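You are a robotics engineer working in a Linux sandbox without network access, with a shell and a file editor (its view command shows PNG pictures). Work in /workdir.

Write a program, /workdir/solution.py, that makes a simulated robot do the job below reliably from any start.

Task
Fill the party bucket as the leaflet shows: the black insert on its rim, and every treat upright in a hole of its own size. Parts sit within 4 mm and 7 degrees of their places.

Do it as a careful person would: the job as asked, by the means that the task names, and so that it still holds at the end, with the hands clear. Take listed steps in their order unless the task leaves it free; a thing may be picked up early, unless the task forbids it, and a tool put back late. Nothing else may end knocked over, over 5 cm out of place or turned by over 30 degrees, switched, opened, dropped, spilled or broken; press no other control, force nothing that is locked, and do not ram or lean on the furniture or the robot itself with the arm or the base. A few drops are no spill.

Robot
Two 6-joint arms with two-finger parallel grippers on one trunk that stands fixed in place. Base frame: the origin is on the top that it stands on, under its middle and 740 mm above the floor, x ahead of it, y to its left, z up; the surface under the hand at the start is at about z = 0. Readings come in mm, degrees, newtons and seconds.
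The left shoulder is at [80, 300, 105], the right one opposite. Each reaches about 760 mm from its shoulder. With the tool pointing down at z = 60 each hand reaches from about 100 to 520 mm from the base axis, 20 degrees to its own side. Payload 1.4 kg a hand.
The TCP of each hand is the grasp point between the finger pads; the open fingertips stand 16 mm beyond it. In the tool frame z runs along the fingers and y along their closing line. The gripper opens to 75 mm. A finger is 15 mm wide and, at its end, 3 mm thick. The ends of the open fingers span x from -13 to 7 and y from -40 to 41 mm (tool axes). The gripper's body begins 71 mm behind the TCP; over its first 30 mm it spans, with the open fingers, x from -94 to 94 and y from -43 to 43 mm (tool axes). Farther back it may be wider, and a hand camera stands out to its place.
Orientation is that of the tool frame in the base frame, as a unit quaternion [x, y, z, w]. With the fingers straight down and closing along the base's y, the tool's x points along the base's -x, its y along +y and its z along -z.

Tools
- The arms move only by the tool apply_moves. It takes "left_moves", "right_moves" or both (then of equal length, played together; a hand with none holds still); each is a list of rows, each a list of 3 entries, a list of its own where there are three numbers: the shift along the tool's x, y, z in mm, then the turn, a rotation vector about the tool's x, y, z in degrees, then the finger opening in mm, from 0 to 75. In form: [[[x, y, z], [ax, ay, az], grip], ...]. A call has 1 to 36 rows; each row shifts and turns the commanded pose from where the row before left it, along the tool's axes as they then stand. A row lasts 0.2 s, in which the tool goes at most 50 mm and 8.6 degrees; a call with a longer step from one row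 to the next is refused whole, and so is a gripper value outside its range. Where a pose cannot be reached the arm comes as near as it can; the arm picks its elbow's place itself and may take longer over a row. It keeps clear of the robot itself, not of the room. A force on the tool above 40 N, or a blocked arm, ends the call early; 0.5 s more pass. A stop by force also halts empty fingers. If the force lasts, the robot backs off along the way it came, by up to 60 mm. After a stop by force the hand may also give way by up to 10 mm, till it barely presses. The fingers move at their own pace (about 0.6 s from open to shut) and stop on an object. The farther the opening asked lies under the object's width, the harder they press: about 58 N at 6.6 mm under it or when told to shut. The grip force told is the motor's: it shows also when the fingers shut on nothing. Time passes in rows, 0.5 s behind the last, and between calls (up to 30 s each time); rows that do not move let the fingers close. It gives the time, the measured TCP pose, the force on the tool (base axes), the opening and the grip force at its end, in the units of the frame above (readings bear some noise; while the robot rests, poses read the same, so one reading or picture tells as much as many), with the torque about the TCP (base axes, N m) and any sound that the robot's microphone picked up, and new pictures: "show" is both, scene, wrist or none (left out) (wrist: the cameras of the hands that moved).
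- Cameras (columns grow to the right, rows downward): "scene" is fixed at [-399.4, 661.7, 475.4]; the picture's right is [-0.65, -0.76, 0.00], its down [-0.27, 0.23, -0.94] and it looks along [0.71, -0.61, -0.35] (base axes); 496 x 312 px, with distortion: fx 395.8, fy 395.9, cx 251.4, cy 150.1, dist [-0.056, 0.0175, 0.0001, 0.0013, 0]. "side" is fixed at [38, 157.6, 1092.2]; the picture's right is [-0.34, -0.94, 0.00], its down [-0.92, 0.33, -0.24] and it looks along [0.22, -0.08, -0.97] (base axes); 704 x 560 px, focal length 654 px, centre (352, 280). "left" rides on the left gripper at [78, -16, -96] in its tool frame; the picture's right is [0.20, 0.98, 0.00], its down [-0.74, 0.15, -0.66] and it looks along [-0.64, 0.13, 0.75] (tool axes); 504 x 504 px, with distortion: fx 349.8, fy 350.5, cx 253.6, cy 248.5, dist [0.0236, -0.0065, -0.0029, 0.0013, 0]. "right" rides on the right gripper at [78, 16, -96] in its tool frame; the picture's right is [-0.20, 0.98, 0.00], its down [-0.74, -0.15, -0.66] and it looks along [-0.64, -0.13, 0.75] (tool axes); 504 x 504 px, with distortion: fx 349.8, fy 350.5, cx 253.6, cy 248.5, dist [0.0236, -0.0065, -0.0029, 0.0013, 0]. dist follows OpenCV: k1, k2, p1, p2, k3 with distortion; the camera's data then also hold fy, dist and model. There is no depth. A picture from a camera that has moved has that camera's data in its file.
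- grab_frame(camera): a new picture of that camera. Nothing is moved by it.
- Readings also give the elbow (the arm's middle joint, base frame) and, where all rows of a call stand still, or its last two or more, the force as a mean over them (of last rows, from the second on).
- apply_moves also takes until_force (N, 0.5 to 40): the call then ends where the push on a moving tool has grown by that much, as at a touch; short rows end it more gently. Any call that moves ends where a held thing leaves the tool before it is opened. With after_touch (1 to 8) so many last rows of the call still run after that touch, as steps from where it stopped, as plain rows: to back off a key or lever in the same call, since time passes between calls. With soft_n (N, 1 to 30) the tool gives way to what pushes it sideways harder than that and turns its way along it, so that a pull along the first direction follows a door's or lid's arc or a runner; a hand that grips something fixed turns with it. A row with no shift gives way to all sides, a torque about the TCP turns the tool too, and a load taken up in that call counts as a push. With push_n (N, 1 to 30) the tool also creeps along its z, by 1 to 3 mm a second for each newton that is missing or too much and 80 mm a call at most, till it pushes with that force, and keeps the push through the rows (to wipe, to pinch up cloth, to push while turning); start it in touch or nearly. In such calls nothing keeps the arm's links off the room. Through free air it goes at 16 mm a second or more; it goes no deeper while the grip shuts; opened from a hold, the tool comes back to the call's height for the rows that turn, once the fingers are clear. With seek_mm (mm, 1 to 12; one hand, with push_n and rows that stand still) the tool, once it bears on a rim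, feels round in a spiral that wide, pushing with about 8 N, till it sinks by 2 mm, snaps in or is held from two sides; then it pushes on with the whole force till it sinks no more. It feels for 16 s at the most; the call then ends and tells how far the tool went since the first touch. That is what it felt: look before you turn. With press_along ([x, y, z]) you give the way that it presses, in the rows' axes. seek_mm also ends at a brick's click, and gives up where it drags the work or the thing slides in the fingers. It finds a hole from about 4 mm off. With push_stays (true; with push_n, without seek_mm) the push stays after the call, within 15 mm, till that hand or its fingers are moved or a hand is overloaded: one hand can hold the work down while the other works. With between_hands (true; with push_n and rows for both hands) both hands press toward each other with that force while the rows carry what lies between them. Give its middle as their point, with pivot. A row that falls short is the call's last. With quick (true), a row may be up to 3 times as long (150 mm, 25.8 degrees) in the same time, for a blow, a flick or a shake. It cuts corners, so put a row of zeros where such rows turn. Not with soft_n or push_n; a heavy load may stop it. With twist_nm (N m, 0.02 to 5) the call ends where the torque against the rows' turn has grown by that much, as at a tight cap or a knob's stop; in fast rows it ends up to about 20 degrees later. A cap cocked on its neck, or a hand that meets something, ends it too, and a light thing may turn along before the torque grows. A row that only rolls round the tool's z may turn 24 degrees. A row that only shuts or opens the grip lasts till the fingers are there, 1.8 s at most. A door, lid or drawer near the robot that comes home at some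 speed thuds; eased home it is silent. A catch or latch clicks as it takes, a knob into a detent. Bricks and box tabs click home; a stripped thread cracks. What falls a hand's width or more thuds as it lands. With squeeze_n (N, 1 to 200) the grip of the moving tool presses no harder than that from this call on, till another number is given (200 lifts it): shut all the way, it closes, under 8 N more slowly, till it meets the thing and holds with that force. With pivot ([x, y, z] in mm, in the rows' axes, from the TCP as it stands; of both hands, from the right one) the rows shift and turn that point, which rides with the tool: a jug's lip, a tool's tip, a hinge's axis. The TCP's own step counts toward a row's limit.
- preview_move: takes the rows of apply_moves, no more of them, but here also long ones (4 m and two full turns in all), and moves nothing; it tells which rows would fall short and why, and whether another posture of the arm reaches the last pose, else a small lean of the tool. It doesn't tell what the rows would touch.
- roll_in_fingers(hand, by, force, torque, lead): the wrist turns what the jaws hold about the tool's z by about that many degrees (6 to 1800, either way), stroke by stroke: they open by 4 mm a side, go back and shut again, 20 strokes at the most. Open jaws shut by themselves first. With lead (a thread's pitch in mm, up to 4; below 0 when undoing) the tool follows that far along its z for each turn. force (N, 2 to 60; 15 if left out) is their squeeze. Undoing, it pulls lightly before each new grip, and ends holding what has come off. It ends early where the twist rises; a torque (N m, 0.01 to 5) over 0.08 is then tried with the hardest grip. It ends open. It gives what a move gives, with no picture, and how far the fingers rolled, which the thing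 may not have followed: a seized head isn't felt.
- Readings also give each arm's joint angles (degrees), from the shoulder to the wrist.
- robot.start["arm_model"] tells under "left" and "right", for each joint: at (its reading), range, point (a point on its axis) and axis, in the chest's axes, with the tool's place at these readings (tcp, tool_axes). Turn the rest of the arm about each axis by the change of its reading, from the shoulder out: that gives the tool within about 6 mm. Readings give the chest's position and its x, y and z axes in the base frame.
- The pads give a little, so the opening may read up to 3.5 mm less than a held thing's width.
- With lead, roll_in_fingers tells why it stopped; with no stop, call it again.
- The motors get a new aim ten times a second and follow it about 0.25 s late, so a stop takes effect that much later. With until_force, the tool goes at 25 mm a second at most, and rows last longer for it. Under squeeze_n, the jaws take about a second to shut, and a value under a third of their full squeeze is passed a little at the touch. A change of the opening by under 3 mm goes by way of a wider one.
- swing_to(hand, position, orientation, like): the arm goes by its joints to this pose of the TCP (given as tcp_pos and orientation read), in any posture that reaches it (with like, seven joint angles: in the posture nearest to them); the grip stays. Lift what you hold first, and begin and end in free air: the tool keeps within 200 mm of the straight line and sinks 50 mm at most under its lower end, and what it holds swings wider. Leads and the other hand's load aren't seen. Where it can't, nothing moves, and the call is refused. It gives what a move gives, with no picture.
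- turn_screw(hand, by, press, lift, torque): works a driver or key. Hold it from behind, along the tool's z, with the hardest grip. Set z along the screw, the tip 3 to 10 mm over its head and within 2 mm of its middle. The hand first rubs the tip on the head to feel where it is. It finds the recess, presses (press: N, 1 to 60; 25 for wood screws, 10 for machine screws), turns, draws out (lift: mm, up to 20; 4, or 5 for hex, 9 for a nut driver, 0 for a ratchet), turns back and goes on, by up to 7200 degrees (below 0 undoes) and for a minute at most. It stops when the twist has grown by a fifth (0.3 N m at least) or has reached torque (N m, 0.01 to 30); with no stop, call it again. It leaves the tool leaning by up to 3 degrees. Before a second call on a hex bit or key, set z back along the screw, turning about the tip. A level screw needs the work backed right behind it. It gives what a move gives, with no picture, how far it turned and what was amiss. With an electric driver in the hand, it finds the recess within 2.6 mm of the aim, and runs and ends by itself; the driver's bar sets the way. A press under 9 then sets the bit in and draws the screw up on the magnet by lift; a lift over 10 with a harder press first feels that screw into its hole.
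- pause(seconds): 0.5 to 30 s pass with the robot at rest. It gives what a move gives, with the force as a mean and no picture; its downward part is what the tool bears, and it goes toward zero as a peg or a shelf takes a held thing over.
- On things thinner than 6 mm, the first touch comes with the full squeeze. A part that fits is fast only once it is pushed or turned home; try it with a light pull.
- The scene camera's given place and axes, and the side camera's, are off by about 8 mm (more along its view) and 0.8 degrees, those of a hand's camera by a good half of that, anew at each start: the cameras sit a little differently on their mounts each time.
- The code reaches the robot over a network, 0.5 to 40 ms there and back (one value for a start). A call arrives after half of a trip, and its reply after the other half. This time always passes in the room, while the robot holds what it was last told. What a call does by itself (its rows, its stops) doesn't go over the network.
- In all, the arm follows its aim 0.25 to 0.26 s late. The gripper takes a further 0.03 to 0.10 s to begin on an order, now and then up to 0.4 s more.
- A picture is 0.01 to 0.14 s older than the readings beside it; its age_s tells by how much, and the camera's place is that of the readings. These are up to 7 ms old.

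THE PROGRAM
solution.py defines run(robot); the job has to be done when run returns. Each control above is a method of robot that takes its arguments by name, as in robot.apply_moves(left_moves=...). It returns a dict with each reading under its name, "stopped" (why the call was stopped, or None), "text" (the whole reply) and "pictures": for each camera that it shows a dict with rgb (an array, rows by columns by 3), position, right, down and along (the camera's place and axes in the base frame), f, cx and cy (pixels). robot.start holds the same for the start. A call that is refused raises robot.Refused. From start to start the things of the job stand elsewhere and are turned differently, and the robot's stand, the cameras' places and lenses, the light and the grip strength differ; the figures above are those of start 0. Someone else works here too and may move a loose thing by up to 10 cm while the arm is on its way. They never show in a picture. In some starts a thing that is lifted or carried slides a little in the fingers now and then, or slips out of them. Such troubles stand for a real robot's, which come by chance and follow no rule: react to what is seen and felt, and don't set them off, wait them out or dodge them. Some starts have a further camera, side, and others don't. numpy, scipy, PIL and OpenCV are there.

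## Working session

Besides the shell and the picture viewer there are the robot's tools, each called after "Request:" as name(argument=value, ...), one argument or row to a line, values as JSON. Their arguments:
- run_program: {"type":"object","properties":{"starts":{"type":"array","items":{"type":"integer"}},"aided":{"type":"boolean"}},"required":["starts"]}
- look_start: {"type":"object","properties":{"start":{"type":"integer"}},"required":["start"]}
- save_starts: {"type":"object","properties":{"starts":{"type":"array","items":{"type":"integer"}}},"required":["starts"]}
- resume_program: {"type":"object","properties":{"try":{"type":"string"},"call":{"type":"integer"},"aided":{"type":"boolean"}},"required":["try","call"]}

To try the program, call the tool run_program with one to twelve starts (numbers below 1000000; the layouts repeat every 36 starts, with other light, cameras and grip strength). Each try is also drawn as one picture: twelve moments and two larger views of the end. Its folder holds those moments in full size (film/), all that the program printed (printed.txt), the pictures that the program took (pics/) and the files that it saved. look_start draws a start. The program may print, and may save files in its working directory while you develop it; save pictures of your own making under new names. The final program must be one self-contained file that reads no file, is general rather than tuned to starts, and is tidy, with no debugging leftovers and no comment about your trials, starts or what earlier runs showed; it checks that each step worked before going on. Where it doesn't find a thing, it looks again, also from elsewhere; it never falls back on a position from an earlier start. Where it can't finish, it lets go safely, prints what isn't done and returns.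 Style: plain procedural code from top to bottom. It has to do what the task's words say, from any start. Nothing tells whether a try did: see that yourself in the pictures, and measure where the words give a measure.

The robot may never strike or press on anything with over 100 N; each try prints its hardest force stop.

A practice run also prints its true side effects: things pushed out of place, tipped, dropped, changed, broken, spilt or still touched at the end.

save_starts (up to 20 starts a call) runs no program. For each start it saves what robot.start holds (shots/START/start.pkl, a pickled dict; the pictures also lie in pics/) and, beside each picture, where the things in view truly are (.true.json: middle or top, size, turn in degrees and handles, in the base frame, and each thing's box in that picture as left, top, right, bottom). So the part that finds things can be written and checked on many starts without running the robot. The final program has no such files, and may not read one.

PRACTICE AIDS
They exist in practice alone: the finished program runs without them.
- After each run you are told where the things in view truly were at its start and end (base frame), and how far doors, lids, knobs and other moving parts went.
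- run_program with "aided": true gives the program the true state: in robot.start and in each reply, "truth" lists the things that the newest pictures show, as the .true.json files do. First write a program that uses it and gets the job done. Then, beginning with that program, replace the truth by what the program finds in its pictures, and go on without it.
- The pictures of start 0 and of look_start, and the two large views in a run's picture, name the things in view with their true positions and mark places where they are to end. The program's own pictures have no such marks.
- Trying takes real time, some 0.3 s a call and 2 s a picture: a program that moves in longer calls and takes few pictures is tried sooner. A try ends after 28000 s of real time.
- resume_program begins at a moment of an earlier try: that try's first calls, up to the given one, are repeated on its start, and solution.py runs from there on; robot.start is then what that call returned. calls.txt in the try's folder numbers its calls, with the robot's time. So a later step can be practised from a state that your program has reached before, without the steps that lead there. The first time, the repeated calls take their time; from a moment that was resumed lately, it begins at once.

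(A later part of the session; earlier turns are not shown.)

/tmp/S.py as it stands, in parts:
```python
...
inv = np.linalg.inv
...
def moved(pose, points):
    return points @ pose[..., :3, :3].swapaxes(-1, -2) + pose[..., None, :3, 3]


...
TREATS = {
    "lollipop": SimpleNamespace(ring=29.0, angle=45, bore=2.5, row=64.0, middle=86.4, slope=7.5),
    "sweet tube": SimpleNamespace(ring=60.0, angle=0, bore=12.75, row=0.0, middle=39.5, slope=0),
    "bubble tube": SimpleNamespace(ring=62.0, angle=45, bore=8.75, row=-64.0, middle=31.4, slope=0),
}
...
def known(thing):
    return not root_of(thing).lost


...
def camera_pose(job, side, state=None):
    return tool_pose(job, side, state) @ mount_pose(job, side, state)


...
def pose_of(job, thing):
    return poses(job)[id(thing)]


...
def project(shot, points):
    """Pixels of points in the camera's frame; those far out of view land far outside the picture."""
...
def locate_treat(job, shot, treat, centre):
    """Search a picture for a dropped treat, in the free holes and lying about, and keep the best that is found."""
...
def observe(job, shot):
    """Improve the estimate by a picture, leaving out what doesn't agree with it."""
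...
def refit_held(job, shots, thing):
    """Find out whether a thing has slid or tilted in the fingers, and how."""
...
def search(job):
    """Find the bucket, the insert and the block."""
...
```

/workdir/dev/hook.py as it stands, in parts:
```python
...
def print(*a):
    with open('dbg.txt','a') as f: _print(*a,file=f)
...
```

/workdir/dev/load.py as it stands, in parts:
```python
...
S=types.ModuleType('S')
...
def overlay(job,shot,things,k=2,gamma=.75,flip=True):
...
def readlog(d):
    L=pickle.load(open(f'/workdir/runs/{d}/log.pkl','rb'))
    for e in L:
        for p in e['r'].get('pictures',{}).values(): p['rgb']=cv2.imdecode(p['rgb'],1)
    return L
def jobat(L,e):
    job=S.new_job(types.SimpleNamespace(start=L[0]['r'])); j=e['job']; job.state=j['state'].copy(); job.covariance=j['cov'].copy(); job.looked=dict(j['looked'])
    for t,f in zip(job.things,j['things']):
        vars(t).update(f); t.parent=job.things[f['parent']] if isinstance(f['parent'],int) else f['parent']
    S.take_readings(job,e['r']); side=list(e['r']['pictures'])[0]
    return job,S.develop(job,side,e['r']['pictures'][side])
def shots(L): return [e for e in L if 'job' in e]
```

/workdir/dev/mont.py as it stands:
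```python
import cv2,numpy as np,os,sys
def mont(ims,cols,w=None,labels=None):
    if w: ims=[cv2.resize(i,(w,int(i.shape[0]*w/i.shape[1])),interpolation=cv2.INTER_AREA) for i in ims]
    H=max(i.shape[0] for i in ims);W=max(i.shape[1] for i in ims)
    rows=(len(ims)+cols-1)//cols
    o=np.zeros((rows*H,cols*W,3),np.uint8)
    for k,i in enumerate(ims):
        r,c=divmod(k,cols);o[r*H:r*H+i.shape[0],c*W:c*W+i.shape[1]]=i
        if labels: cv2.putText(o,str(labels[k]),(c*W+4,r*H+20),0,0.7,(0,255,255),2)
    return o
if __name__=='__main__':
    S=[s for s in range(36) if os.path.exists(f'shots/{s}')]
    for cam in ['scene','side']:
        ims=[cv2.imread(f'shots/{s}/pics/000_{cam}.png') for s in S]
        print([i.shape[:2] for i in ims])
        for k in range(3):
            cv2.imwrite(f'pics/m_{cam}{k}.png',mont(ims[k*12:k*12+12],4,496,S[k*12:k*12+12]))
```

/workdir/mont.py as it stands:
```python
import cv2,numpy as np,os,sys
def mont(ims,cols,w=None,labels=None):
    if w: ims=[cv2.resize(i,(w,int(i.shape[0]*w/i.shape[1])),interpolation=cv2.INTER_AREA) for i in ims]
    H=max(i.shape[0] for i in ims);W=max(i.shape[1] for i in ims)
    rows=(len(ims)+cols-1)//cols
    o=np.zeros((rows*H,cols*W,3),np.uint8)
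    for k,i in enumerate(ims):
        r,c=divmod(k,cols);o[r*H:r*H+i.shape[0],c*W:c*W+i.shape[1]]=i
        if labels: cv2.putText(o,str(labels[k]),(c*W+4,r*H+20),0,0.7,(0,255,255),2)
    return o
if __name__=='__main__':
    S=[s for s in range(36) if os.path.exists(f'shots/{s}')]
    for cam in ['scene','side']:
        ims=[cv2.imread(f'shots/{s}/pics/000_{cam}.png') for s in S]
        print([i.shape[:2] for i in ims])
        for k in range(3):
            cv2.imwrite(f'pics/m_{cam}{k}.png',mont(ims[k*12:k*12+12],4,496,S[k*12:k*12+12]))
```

View /tmp/v.png

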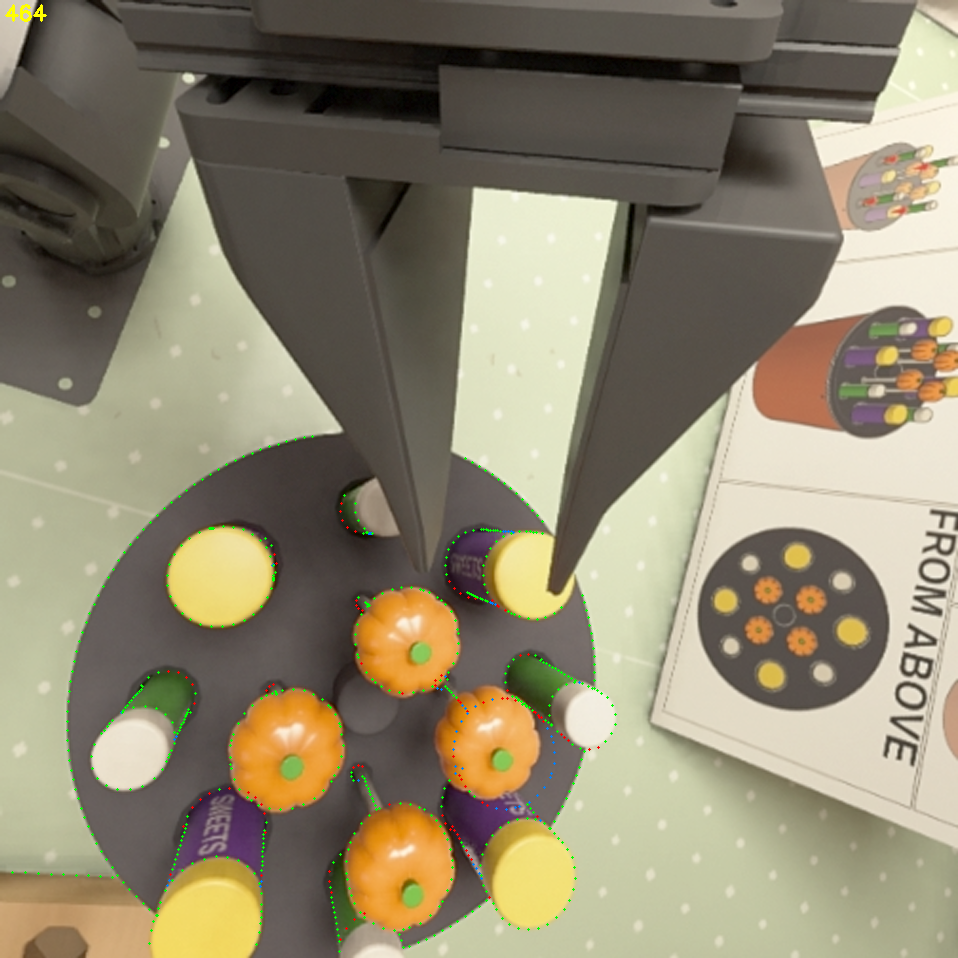

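```bash
cd /workdir/dev && export OMP_NUM_THREADS=1 OPENBLAS_NUM_THREADS=1; cat > lt.py <<'E'
# lt.py run from to : locate_treat on the logged pictures
from load import *
import time
L=readlog(sys.argv[1]); ims=[]; lab=[]
_fit=S.fit; V=[]
def fit(job,shot,things,reaches=(14, 9, 5, 3, 2, 2),*a,**k):
    r=_fit(job,shot,things,reaches,*a,**k)
    if len(things)==1 and things[0].kind in S.TREATS and reaches[-2:]==(2,2): t=things[0]; V.append(f"{'h' if t.hole is not None else 'l'}{t.seen.count}:{t.seen.share:.2f}/{r.surprise:.0f}")
    return r
S.fit=fit
for e in shots(L):
    if not int(sys.argv[2])<=e['n']<=int(sys.argv[3]): continue
    job,sh=jobat(L,e); S.observe(job,sh); lost=[t for t in job.treats if t.lost]; V.clear()
    for t in job.treats: t.failures=0
    if lost:
        t=lost[0]; C=S.camera_pose(job,sh.side); spot=(C[:3,3]+C[:3,2]*(50-C[2,3])/C[2,2])[:2]; t0=time.time()
        S.locate_treat(job,sh,t,spot); print(e['n'],sh.side[0],e['by'][-3],V,'FOUND %s %s'%(t.hole,S.pose_of(job,t)[:3]@(0,0,S.TREATS[t.kind].middle,1)) if not t.lost else '',round(time.time()-t0,1))
    else:
        print(e['n'],sh.side[0],e['by'][-3],' '.join(f'{t.kind[:3]}{t.seen.count}:{t.seen.share:.2f}' for t in job.things if t.seen.count and (t.hole is None or t.seen.share<.6)))
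    ims.append(overlay(job,sh,[t for t in job.things if S.known(t)],.95)); lab.append(e['n'])
cv2.imwrite('/tmp/v.png',mont(ims[:12],4,None,lab[:12]))
E
python lt.py 023_start106 468 509
```

```text
470 l glance ['h0:0.00/0', 'h0:0.00/0', 'h0:0.00/0', 'h0:0.00/0', 'h0:0.00/0', 'l0:0.00/0', 'l11:0.73/0', 'l0:0.00/0', 'l0:0.00/0']  1.8
472 l glance ['h0:0.00/0', 'h0:0.00/0', 'h0:0.00/0', 'h0:0.00/0', 'h0:0.00/0', 'l0:0.00/0', 'l0:0.00/0', 'l0:0.00/0', 'l0:0.00/0']  1.8
475 r glance ['h0:0.00/0', 'h53:0.09/1', 'h34:0.00/0', 'h0:0.00/0', 'h0:0.00/0', 'l62:0.29/1', 'l49:0.20/0', 'l48:0.19/0']  1.9
478 l glance ['h9:0.67/0', 'h37:0.05/1', 'h34:0.03/1', 'h32:0.03/0', 'h8:0.12/1', 'l40:0.35/0', 'l34:0.38/1', 'l36:0.33/0', 'l40:0.23/0']  2.4
481 r glance ['h0:0.00/0', 'h45:0.09/1', 'h0:0.00/0', 'h0:0.00/0', 'h0:0.00/0', 'l23:0.43/1', 'l0:0.00/0', 'l0:0.00/0', 'l0:0.00/0']  2.1
483 r glance buc83:0.95 ins115:0.95 lol40:0.15
487 l glance ['h0:0.00/0', 'h0:0.00/0', 'h0:0.00/0', 'h0:0.00/0', 'h0:0.00/0', 'l39:0.38/1', 'l38:0.55/0', 'l35:0.31/0', 'l35:0.43/0']  1.8
489 l glance ['h0:0.00/0', 'h0:0.00/0', 'h0:0.00/0', 'h0:0.00/0', 'h0:0.00/0', 'l32:0.47/0', 'l29:0.45/1', 'l30:0.80/0', 'l29:0.24/1'] FOUND None [381.52 646.75  12.44] 1.9
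492 l glance ['h0:0.00/0', 'h43:0.05/1', 'h41:0.02/0', 'h39:0.08/1', 'h36:0.03/0', 'l44:0.36/0', 'l58:0.29/0', 'l40:0.33/0', 'l36:0.53/0']  1.9
495 l glance ['h0:0.00/0', 'h0:0.00/0', 'h0:0.00/0', 'h0:0.00/0', 'h0:0.00/0', 'l42:0.57/1', 'l26:0.69/1', 'l48:0.40/1', 'l29:0.76/1'] FOUND None [258.46 773.09  11.21] 1.4
497 l glance lol37:0.11
500 r glance ['h0:0.00/0', 'h29:0.14/0', 'h59:0.02/0', 'h67:0.04/0', 'h69:0.07/0', 'l86:0.15/1', 'l41:0.24/0', 'l83:0.11/0', 'l60:0.18/1']  1.9
502 r glance ['h0:0.00/0', 'h45:0.13/1', 'h31:0.13/0', 'h40:0.07/0', 'h77:0.03/0', 'l18:0.44/1', 'l56:0.36/0', 'l45:0.22/1', 'l71:0.35/0']  2.3
504 r glance ['h0:0.00/0', 'h0:0.00/0', 'h0:0.00/0', 'h24:0.00/1', 'h53:0.00/1', 'l37:0.32/0', 'l70:0.19/0']  1.3
506 r glance ['h0:0.00/0', 'h0:0.00/0', 'h0:0.00/0', 'h0:0.00/0', 'h0:0.00/0', 'l50:0.36/0', 'l61:0.38/1', 'l55:0.45/1', 'l50:0.50/0']  2.1
508 r glance ['h0:0.00/0', 'h0:0.00/0', 'h0:0.00/0', 'h0:0.00/0', 'h0:0.00/0', 'l60:0.58/1', 'l71:0.44/1', 'l72:0.28/0', 'l71:0.46/0']  2.2
```

View /tmp/v.png

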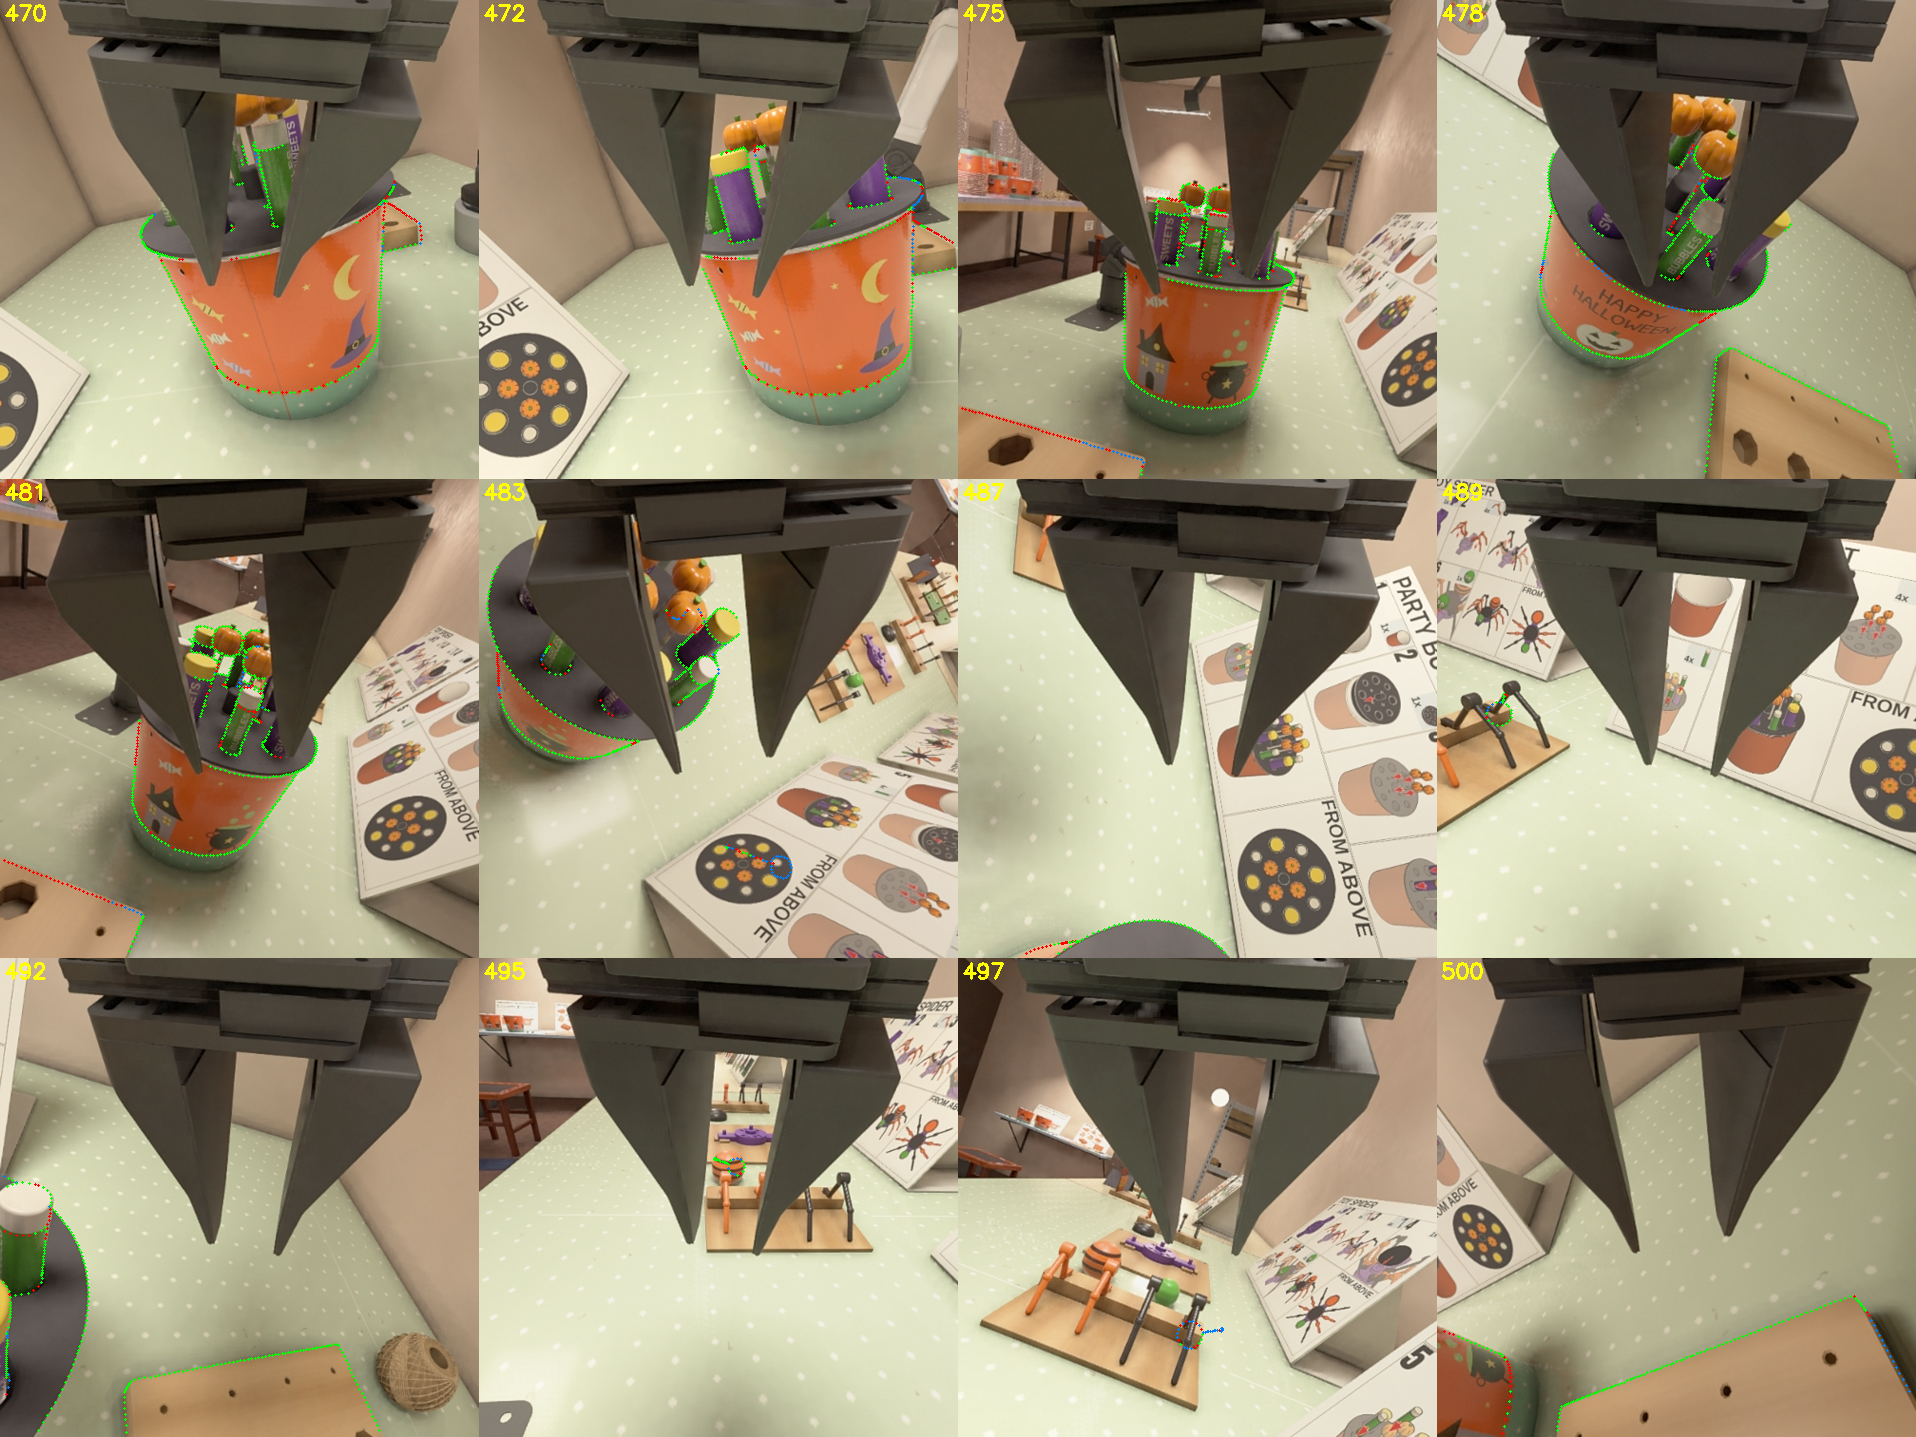

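```bash
cd /workdir/dev && for s in 113 115 118 119; do echo "== $s"; awk '/put_treat/{buf=""} {buf=buf"\n"$0} /t enter|fell short/{print buf; buf=""}' ../runs/023_start$s/dbg.txt | grep -v "fit blo\|fit  s=" | cut -c1-120; done
```

```text
== 113

[471] t=773 put_treat left insert 0 210.0
  [474] l fit ins47:1.00/0.81 lol9:0.33 bub101:0.90 s=3.5
  [478] r fit buc119:1.00 ins175:1.00/0.70 swe12:0.25 bub37:0.81 s=4.0
  [479] l fit ins91:0.87/0.75 bub101:0.95 s=3.1
  [482] r fit buc110:1.00 ins172:0.99/0.61 swe12:0.25 bub32:0.91 s=2.2
  [483] l fit ins127:0.90/0.67 lol21:0.10 bub101:0.86 s=3.1
  REFIT 483 bubble tube [-0.81 -0.17  0.53] [-0.36 -1.9   0.32] 102 0.9
above [-0.21 -0.34 25.72]
in [-0.29 -0.22 19.74]
Trouble: the bubble tube didn't enter its hole.
== 115

[410] t=638 put_treat right insert 1 180.0
  [412] r fit buc75:0.97 ins162:0.97/0.93 bub25:0.44 bub90:0.93 s=2.9
  [415] l fit buc38:0.92 ins167:1.00/0.64 blo44:1.00 bub34:1.00 s=2.6
  [415] l fit buc38:0.92 ins167:1.00/0.64 bub34:1.00 s=2.6
  [416] r fit buc28:1.00 ins212:1.00/0.92 bub90:0.91 s=2.7
  [420] l fit buc40:0.95 ins158:1.00/0.58 blo28:0.96 bub31:0.90 s=1.9
  [420] l fit buc40:0.95 ins158:1.00/0.58 bub31:0.90 s=1.8
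  [421] r fit buc67:0.90 ins213:0.99/0.93 bub89:0.98 s=1.9
above [ 0.34  0.56 25.29]
in [-2.53  0.92 19.31]
Trouble: the bubble tube didn't enter its hole.
== 118

[88] t=137 put_treat left insert 0 300.0
  [90] l fit ins68:1.00/1.00 blo41:1.00 lol76:0.97 s=1.8
  [93] r fit buc41:0.80 ins352:1.00/0.96 blo47:0.96 lol35:0.94 s=2.9
  [94] l fit ins193:0.88/0.94 blo33:1.00 lol52:0.96 s=1.5
  [96] r fit buc38:0.87 ins339:1.00/0.95 blo48:0.94 lol32:0.88 s=1.2
  [97] l fit ins231:0.81/0.93 blo29:1.00 lol53:0.87 s=1.0
  REFIT 97 lollipop [-2.13 -0.17  0.52] [ 0.08 -0.06 -0.2 ] 55 0.8
above [ 0.27 -0.17 25.34]
in [ 3.93 -8.12 21.62]
Trouble: the lollipop didn't enter its hole.

[140] t=214 put_treat right insert 0 52.5
  [142] r fit lol79:0.95 s=0.8
  [144] l fit buc76:0.99 ins296:0.98/0.95 blo10:1.00 lol24:0.12 s=3.7
  [144] l fit buc76:0.99 ins297:0.98/0.94 s=3.4
  [144] l fit lol28:0.57 s=2.3
  [149] l fit ins224:1.00/0.85 lol50:0.80 s=1.9
  [150] r fit ins192:0.91/0.95 lol31:0.97 s=1.9
  [153] l fit ins221:1.00/0.83 lol48:0.79 s=1.5
  [154] r fit ins218:0.88/0.96 lol29:0.97 s=1.2
  REFIT 154 lollipop [4.19 1.02 0.04] [ 1.19 -2.5   0.13] 28 0.89
above [ 0.18  0.58 24.67]
in [ 5.57  7.09 20.93]
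Trouble: the lollipop didn't enter its hole.

Trouble: the right hand fell short of its goal.

[162] t=252 put_treat right insert 2 232.5
  [167] r fit ins234:0.88/1.00 lol77:0.83 s=1.7
  [170] l fit ins134:0.89/0.99 lol15:0.53 s=1.1
  [170] l fit ins133:0.89/0.99 s=0.8
  [171] r fit ins302:0.84/0.98 lol78:0.88 s=1.6
  [174] l fit ins134:0.88/0.99 lol12:0.42 s=0.6
  [174] l fit ins135:0.88/0.99 s=0.4
  [175] r fit ins333:0.83/0.99 lol78:0.74 s=1.4
above [ 0.39  0.07 25.12]
in [-3.8  -5.21 21.38]
Trouble: the lollipop didn't enter its hole.
== 119

[49] t=94 put_treat left insert 1 247.5
  [51] l fit ins153:0.78/1.00 blo34:0.97 lol79:0.80 s=2.4
  [55] r fit buc36:1.00 ins274:1.00/0.99 lol34:0.71 s=2.9
  [56] l fit ins283:0.86/0.98 blo17:1.00 lol78:0.53 s=1.0
  REFIT 56 lollipop [-2.02  1.    1.85] [ 1.04 -0.88 -0.08] 77 0.61
  [59] r fit buc35:1.00 ins273:1.00/0.99 lol25:0.52 s=2.7
  [60] l fit ins325:0.84/0.98 blo16:0.94 lol77:0.71 s=1.2
  REFIT 60 lollipop [-3.51  0.04  0.81] [0.02 1.58 0.31] 80 0.69
above [-0.31 -0.03 26.12]
in [ -4.3  -10.38  22.51]
Trouble: the lollipop didn't enter its hole.

[66] t=131 put_treat left insert 2 157.5
  [70] l fit ins198:0.77/1.00 blo41:0.98 lol78:0.83 s=2.1
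  [73] r fit buc60:0.88 ins264:1.00/1.00 lol24:0.88 s=1.6
  [74] l fit ins312:0.79/1.00 blo31:1.00 lol82:0.89 s=1.2
  [77] r fit buc59:0.88 ins262:1.00/1.00 lol24:0.88 s=1.3
  [78] l fit ins369:0.79/1.00 blo29:1.00 lol81:0.81 s=1.6
above [ 0.06  0.15 24.71]
in [-5.34  2.69 19.37]
Trouble: the lollipop didn't enter its hole.

[394] t=684 put_treat left insert 0 7.5
  [396] l fit ins26:0.47/0.73 bub86:0.97 s=1.7
  [400] r fit buc96:0.98 ins180:0.59/0.86 bub47:0.98 s=2.1
  [401] l fit ins71:0.76/0.83 bub57:0.74 s=1.8
  REFIT 401 bubble tube [-3.05  0.93  1.87] [ 1.56 -0.    0.41] 59 0.59
  [404] r fit buc96:0.98 ins176:0.59/0.88 bub49:0.80 s=3.2
  [405] l fit ins73:0.67/0.84 lol55:0.38 bub26:0.46 s=1.6
  REFIT 405 bubble tube [-2.3   0.91  1.06] [0.72 0.75 0.19] 26 0.38
above [ 0.55  0.12 26.13]
in [ 6.64 -1.49 22.46]
Trouble: the bubble tube didn't enter its hole.
```

```bash
cd /workdir/dev && export OMP_NUM_THREADS=1 OPENBLAS_NUM_THREADS=1; cat > zoom.py <<'E'
# zoom.py run:n ... : the held treat with the state that the program had after this picture (next log entry)
from load import *
ims=[]; logs={}
for a in sys.argv[1:]:
    run,n=a.split(':'); L=logs.setdefault(run,None) or logs.__setitem__(run,readlog(run)) or logs[run]
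    e=[e for e in shots(L) if e['n']==int(n)][0]; job,sh=jobat(L,e); S.observe(job,sh)
    t=[t for t in job.things if isinstance(t.parent,str)][0]
    if t.parent==sh.side: S.refit_held(job,[sh],t)
    C=S.inv(S.camera_pose(job,sh.side)); u=S.project(sh,S.moved(C@S.pose_of(job,t),np.array([[0,0,-15.],[0,0,100]]))); c=u.mean(0); h=max(abs(u[0]-u[1]).max()/2+10,60); k=330/h
    im=overlay(job,sh,[x for x in job.things if S.known(x)],k,flip=False); im=cv2.copyMakeBorder(im,330,330,330,330,cv2.BORDER_CONSTANT); x,y=(c*k).astype(int)
    ims.append(cv2.rotate(im[y:y+660,x:x+660],cv2.ROTATE_180))
cv2.imwrite('/tmp/v.png',mont(ims,min(3,len(ims)),None,[a[9:] for a in sys.argv[1:]]))
E
python zoom.py 023_start119:56 023_start119:60 023_start119:59 023_start119:78 023_start119:77 023_start118:97
```

```text
(no output)
```

View /tmp/v.png

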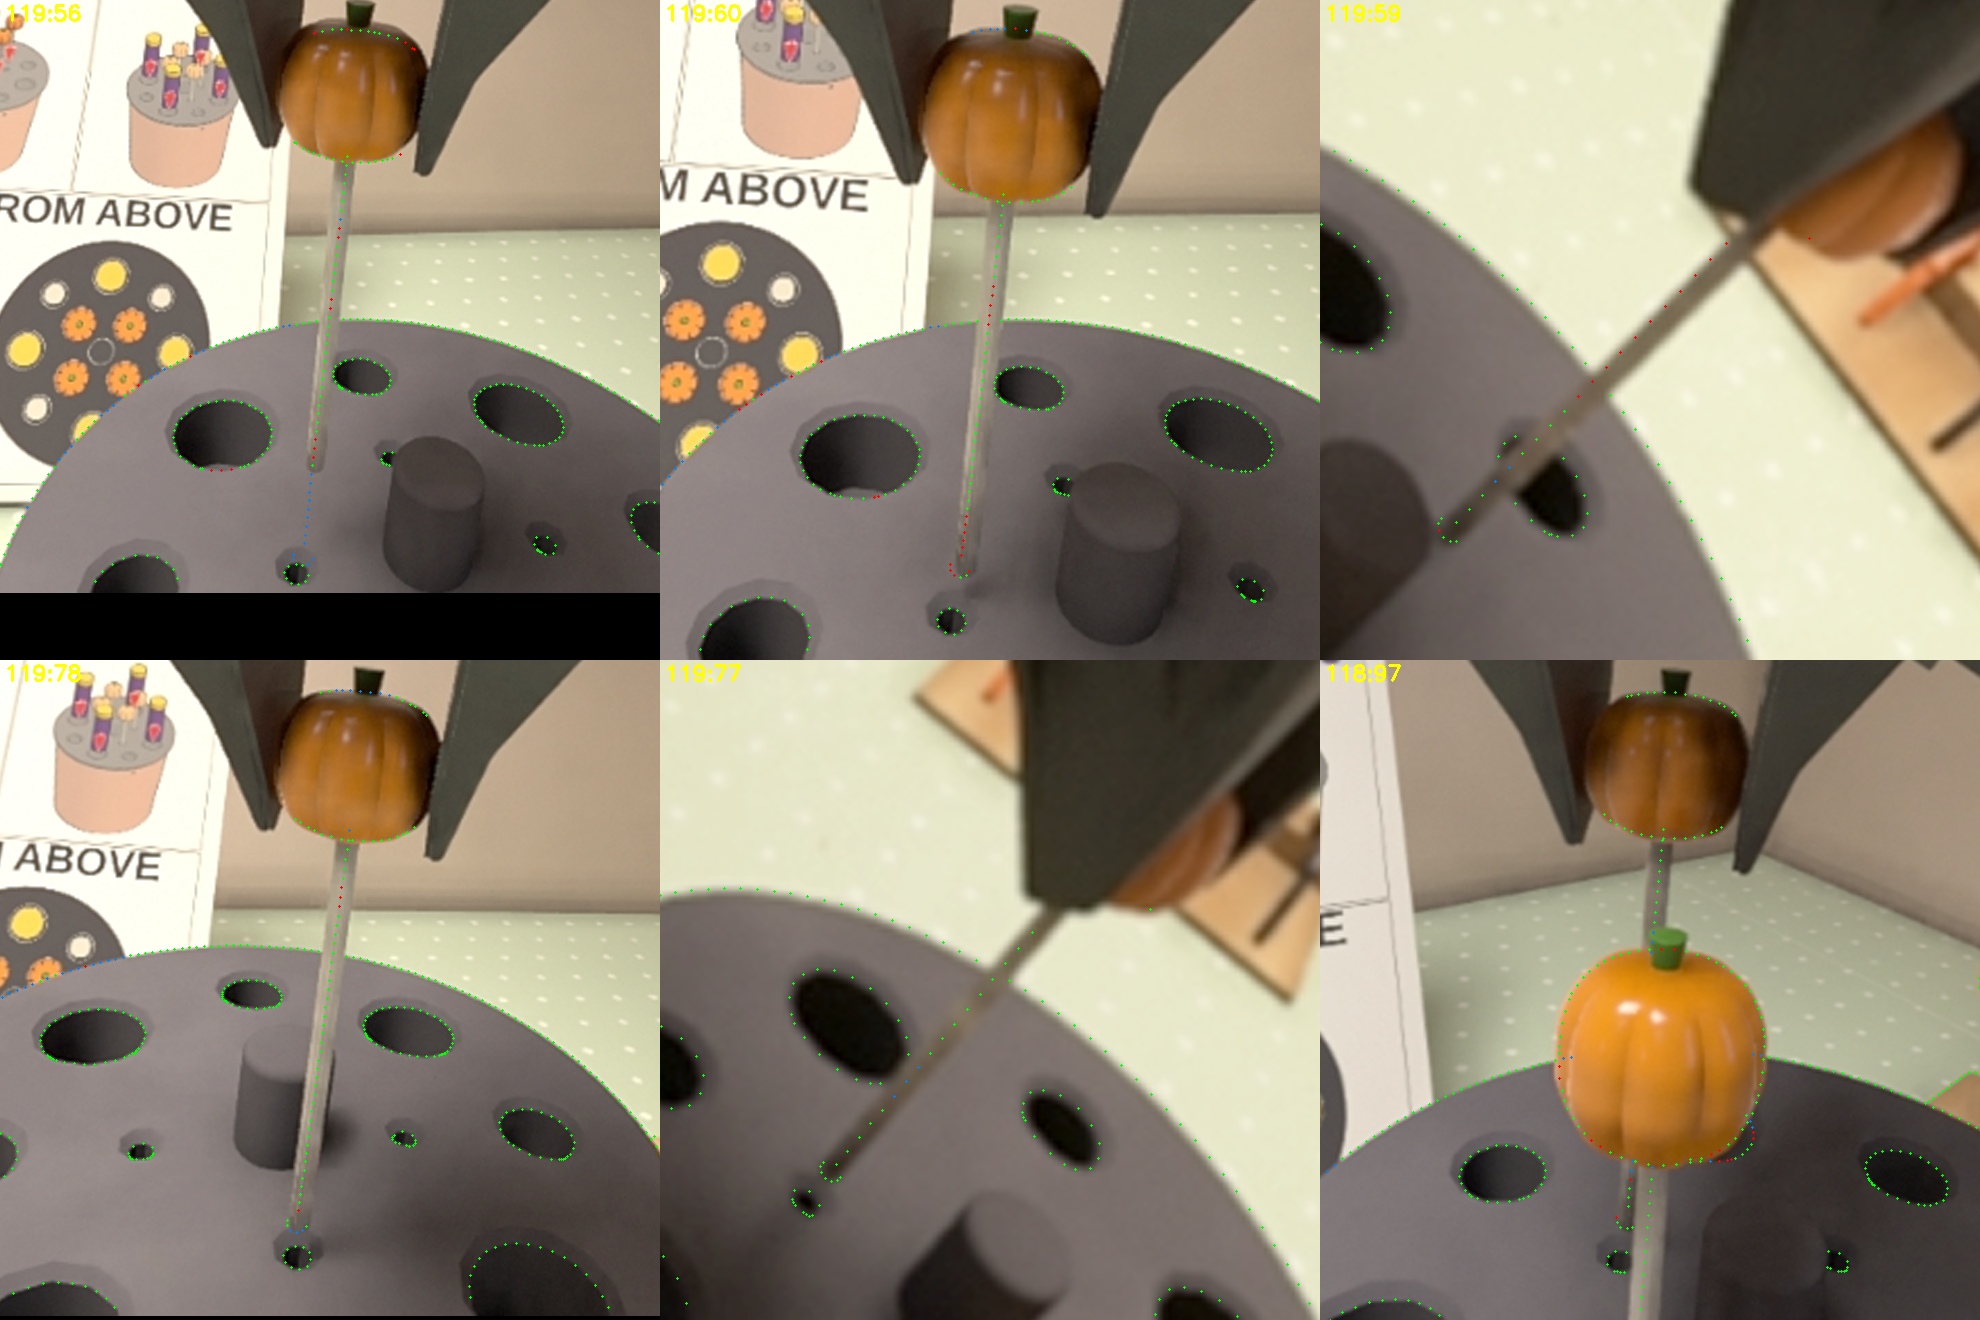

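```bash
cd /workdir/dev && export OMP_NUM_THREADS=1 OPENBLAS_NUM_THREADS=1; python - <<'E'
import pickle
L=pickle.load(open('/workdir/runs/021_start62/log.pkl','rb'))
for t in L[65]['r']['truth']:
    if 'lolli' in t['name'] and t['centre'][2]>150 or 'insert' in t['name']: print(t)
E
cat > ins.py <<'E'
# ins.py runs : 'in' results by kind
import re,sys,glob,numpy as np,collections
R=collections.defaultdict(list)
for f in sum((glob.glob(f'/workdir/runs/{p}_*/dbg.txt') for p in sys.argv[1:]),[]):
    kind=None; refit=0
    for l in open(f):
        m=re.search(r' take \w+ (\w+)',l)
        if m: kind=re.sub(r'\d','',m[1])
        if 'put_treat' in l: refit=0
        if 'REFIT' in l: refit=1
        if l.startswith('in ') and kind!='insert':
            v=[float(x) for x in re.findall(r'-?[\d.]+(?:e-?\d+)?',l)[:3]]; R[kind].append(v+[refit])
for k,v in R.items():
    v=np.array(v); ok=v[:,2]<18.5
    print(k,len(v),'miss',(~ok).sum(),'refits',v[:,3].sum(),'miss after refit',(v[~ok,3]).sum(),'lateral when in',np.percentile(np.hypot(v[ok,0],v[ok,1]),[50,90,100]),'z',np.percentile(v[ok,2],[0,50,90,100])); print(v[~ok])
E
python ins.py 019 020 021 023
```

```text
{'name': 'treat insert', 'centre': [326.0, 120.0, 144.0], 'size': [178.0, 178.0, 49.0], 'yaw': -136.0, 'tilt': 0, 'foot_top_z': [120.0, 169.0]}
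{'name': 'pumpkin lollipop', 'centre': [328.0, 148.0, 198.0], 'size': [27.0, 27.0, 98.0], 'yaw': -80.0, 'tilt': 1, 'foot_top_z': [148.0, 247.0]}
lollipop 194 miss 9 refits 16.0 miss after refit 4.0 lateral when in [0.71589105 1.38935115 7.67954426] z [ 0.06  12.35  13.786 15.01 ]
[[ -2.56   0.13  20.96   0.  ]
 [ -0.35  -2.2   21.41   0.  ]
 [ -2.48  -7.28  19.19   0.  ]
 [ -6.57 -11.52  22.66   1.  ]
 [ -4.3  -10.38  22.51   1.  ]
 [ -5.34   2.69  19.37   0.  ]
 [  3.93  -8.12  21.62   1.  ]
 [  5.57   7.09  20.93   1.  ]
 [ -3.8   -5.21  21.38   0.  ]]
sweet 175 miss 1 refits 4.0 miss after refit 0.0 lateral when in [0.69721824 1.37093783 2.26433213] z [ 3.19  12.52  13.654 14.95 ]
[[ 0.21 -2.04 19.39  0.  ]]
bubble 175 miss 4 refits 21.0 miss after refit 2.0 lateral when in [0.73681748 1.41675686 2.29889104] z [ 2.97 12.44 13.91 15.02]
[[-1.03  1.47 21.14  0.  ]
 [ 6.64 -1.49 22.46  1.  ]
 [-0.29 -0.22 19.74  1.  ]
 [-2.53  0.92 19.31  0.  ]]
```

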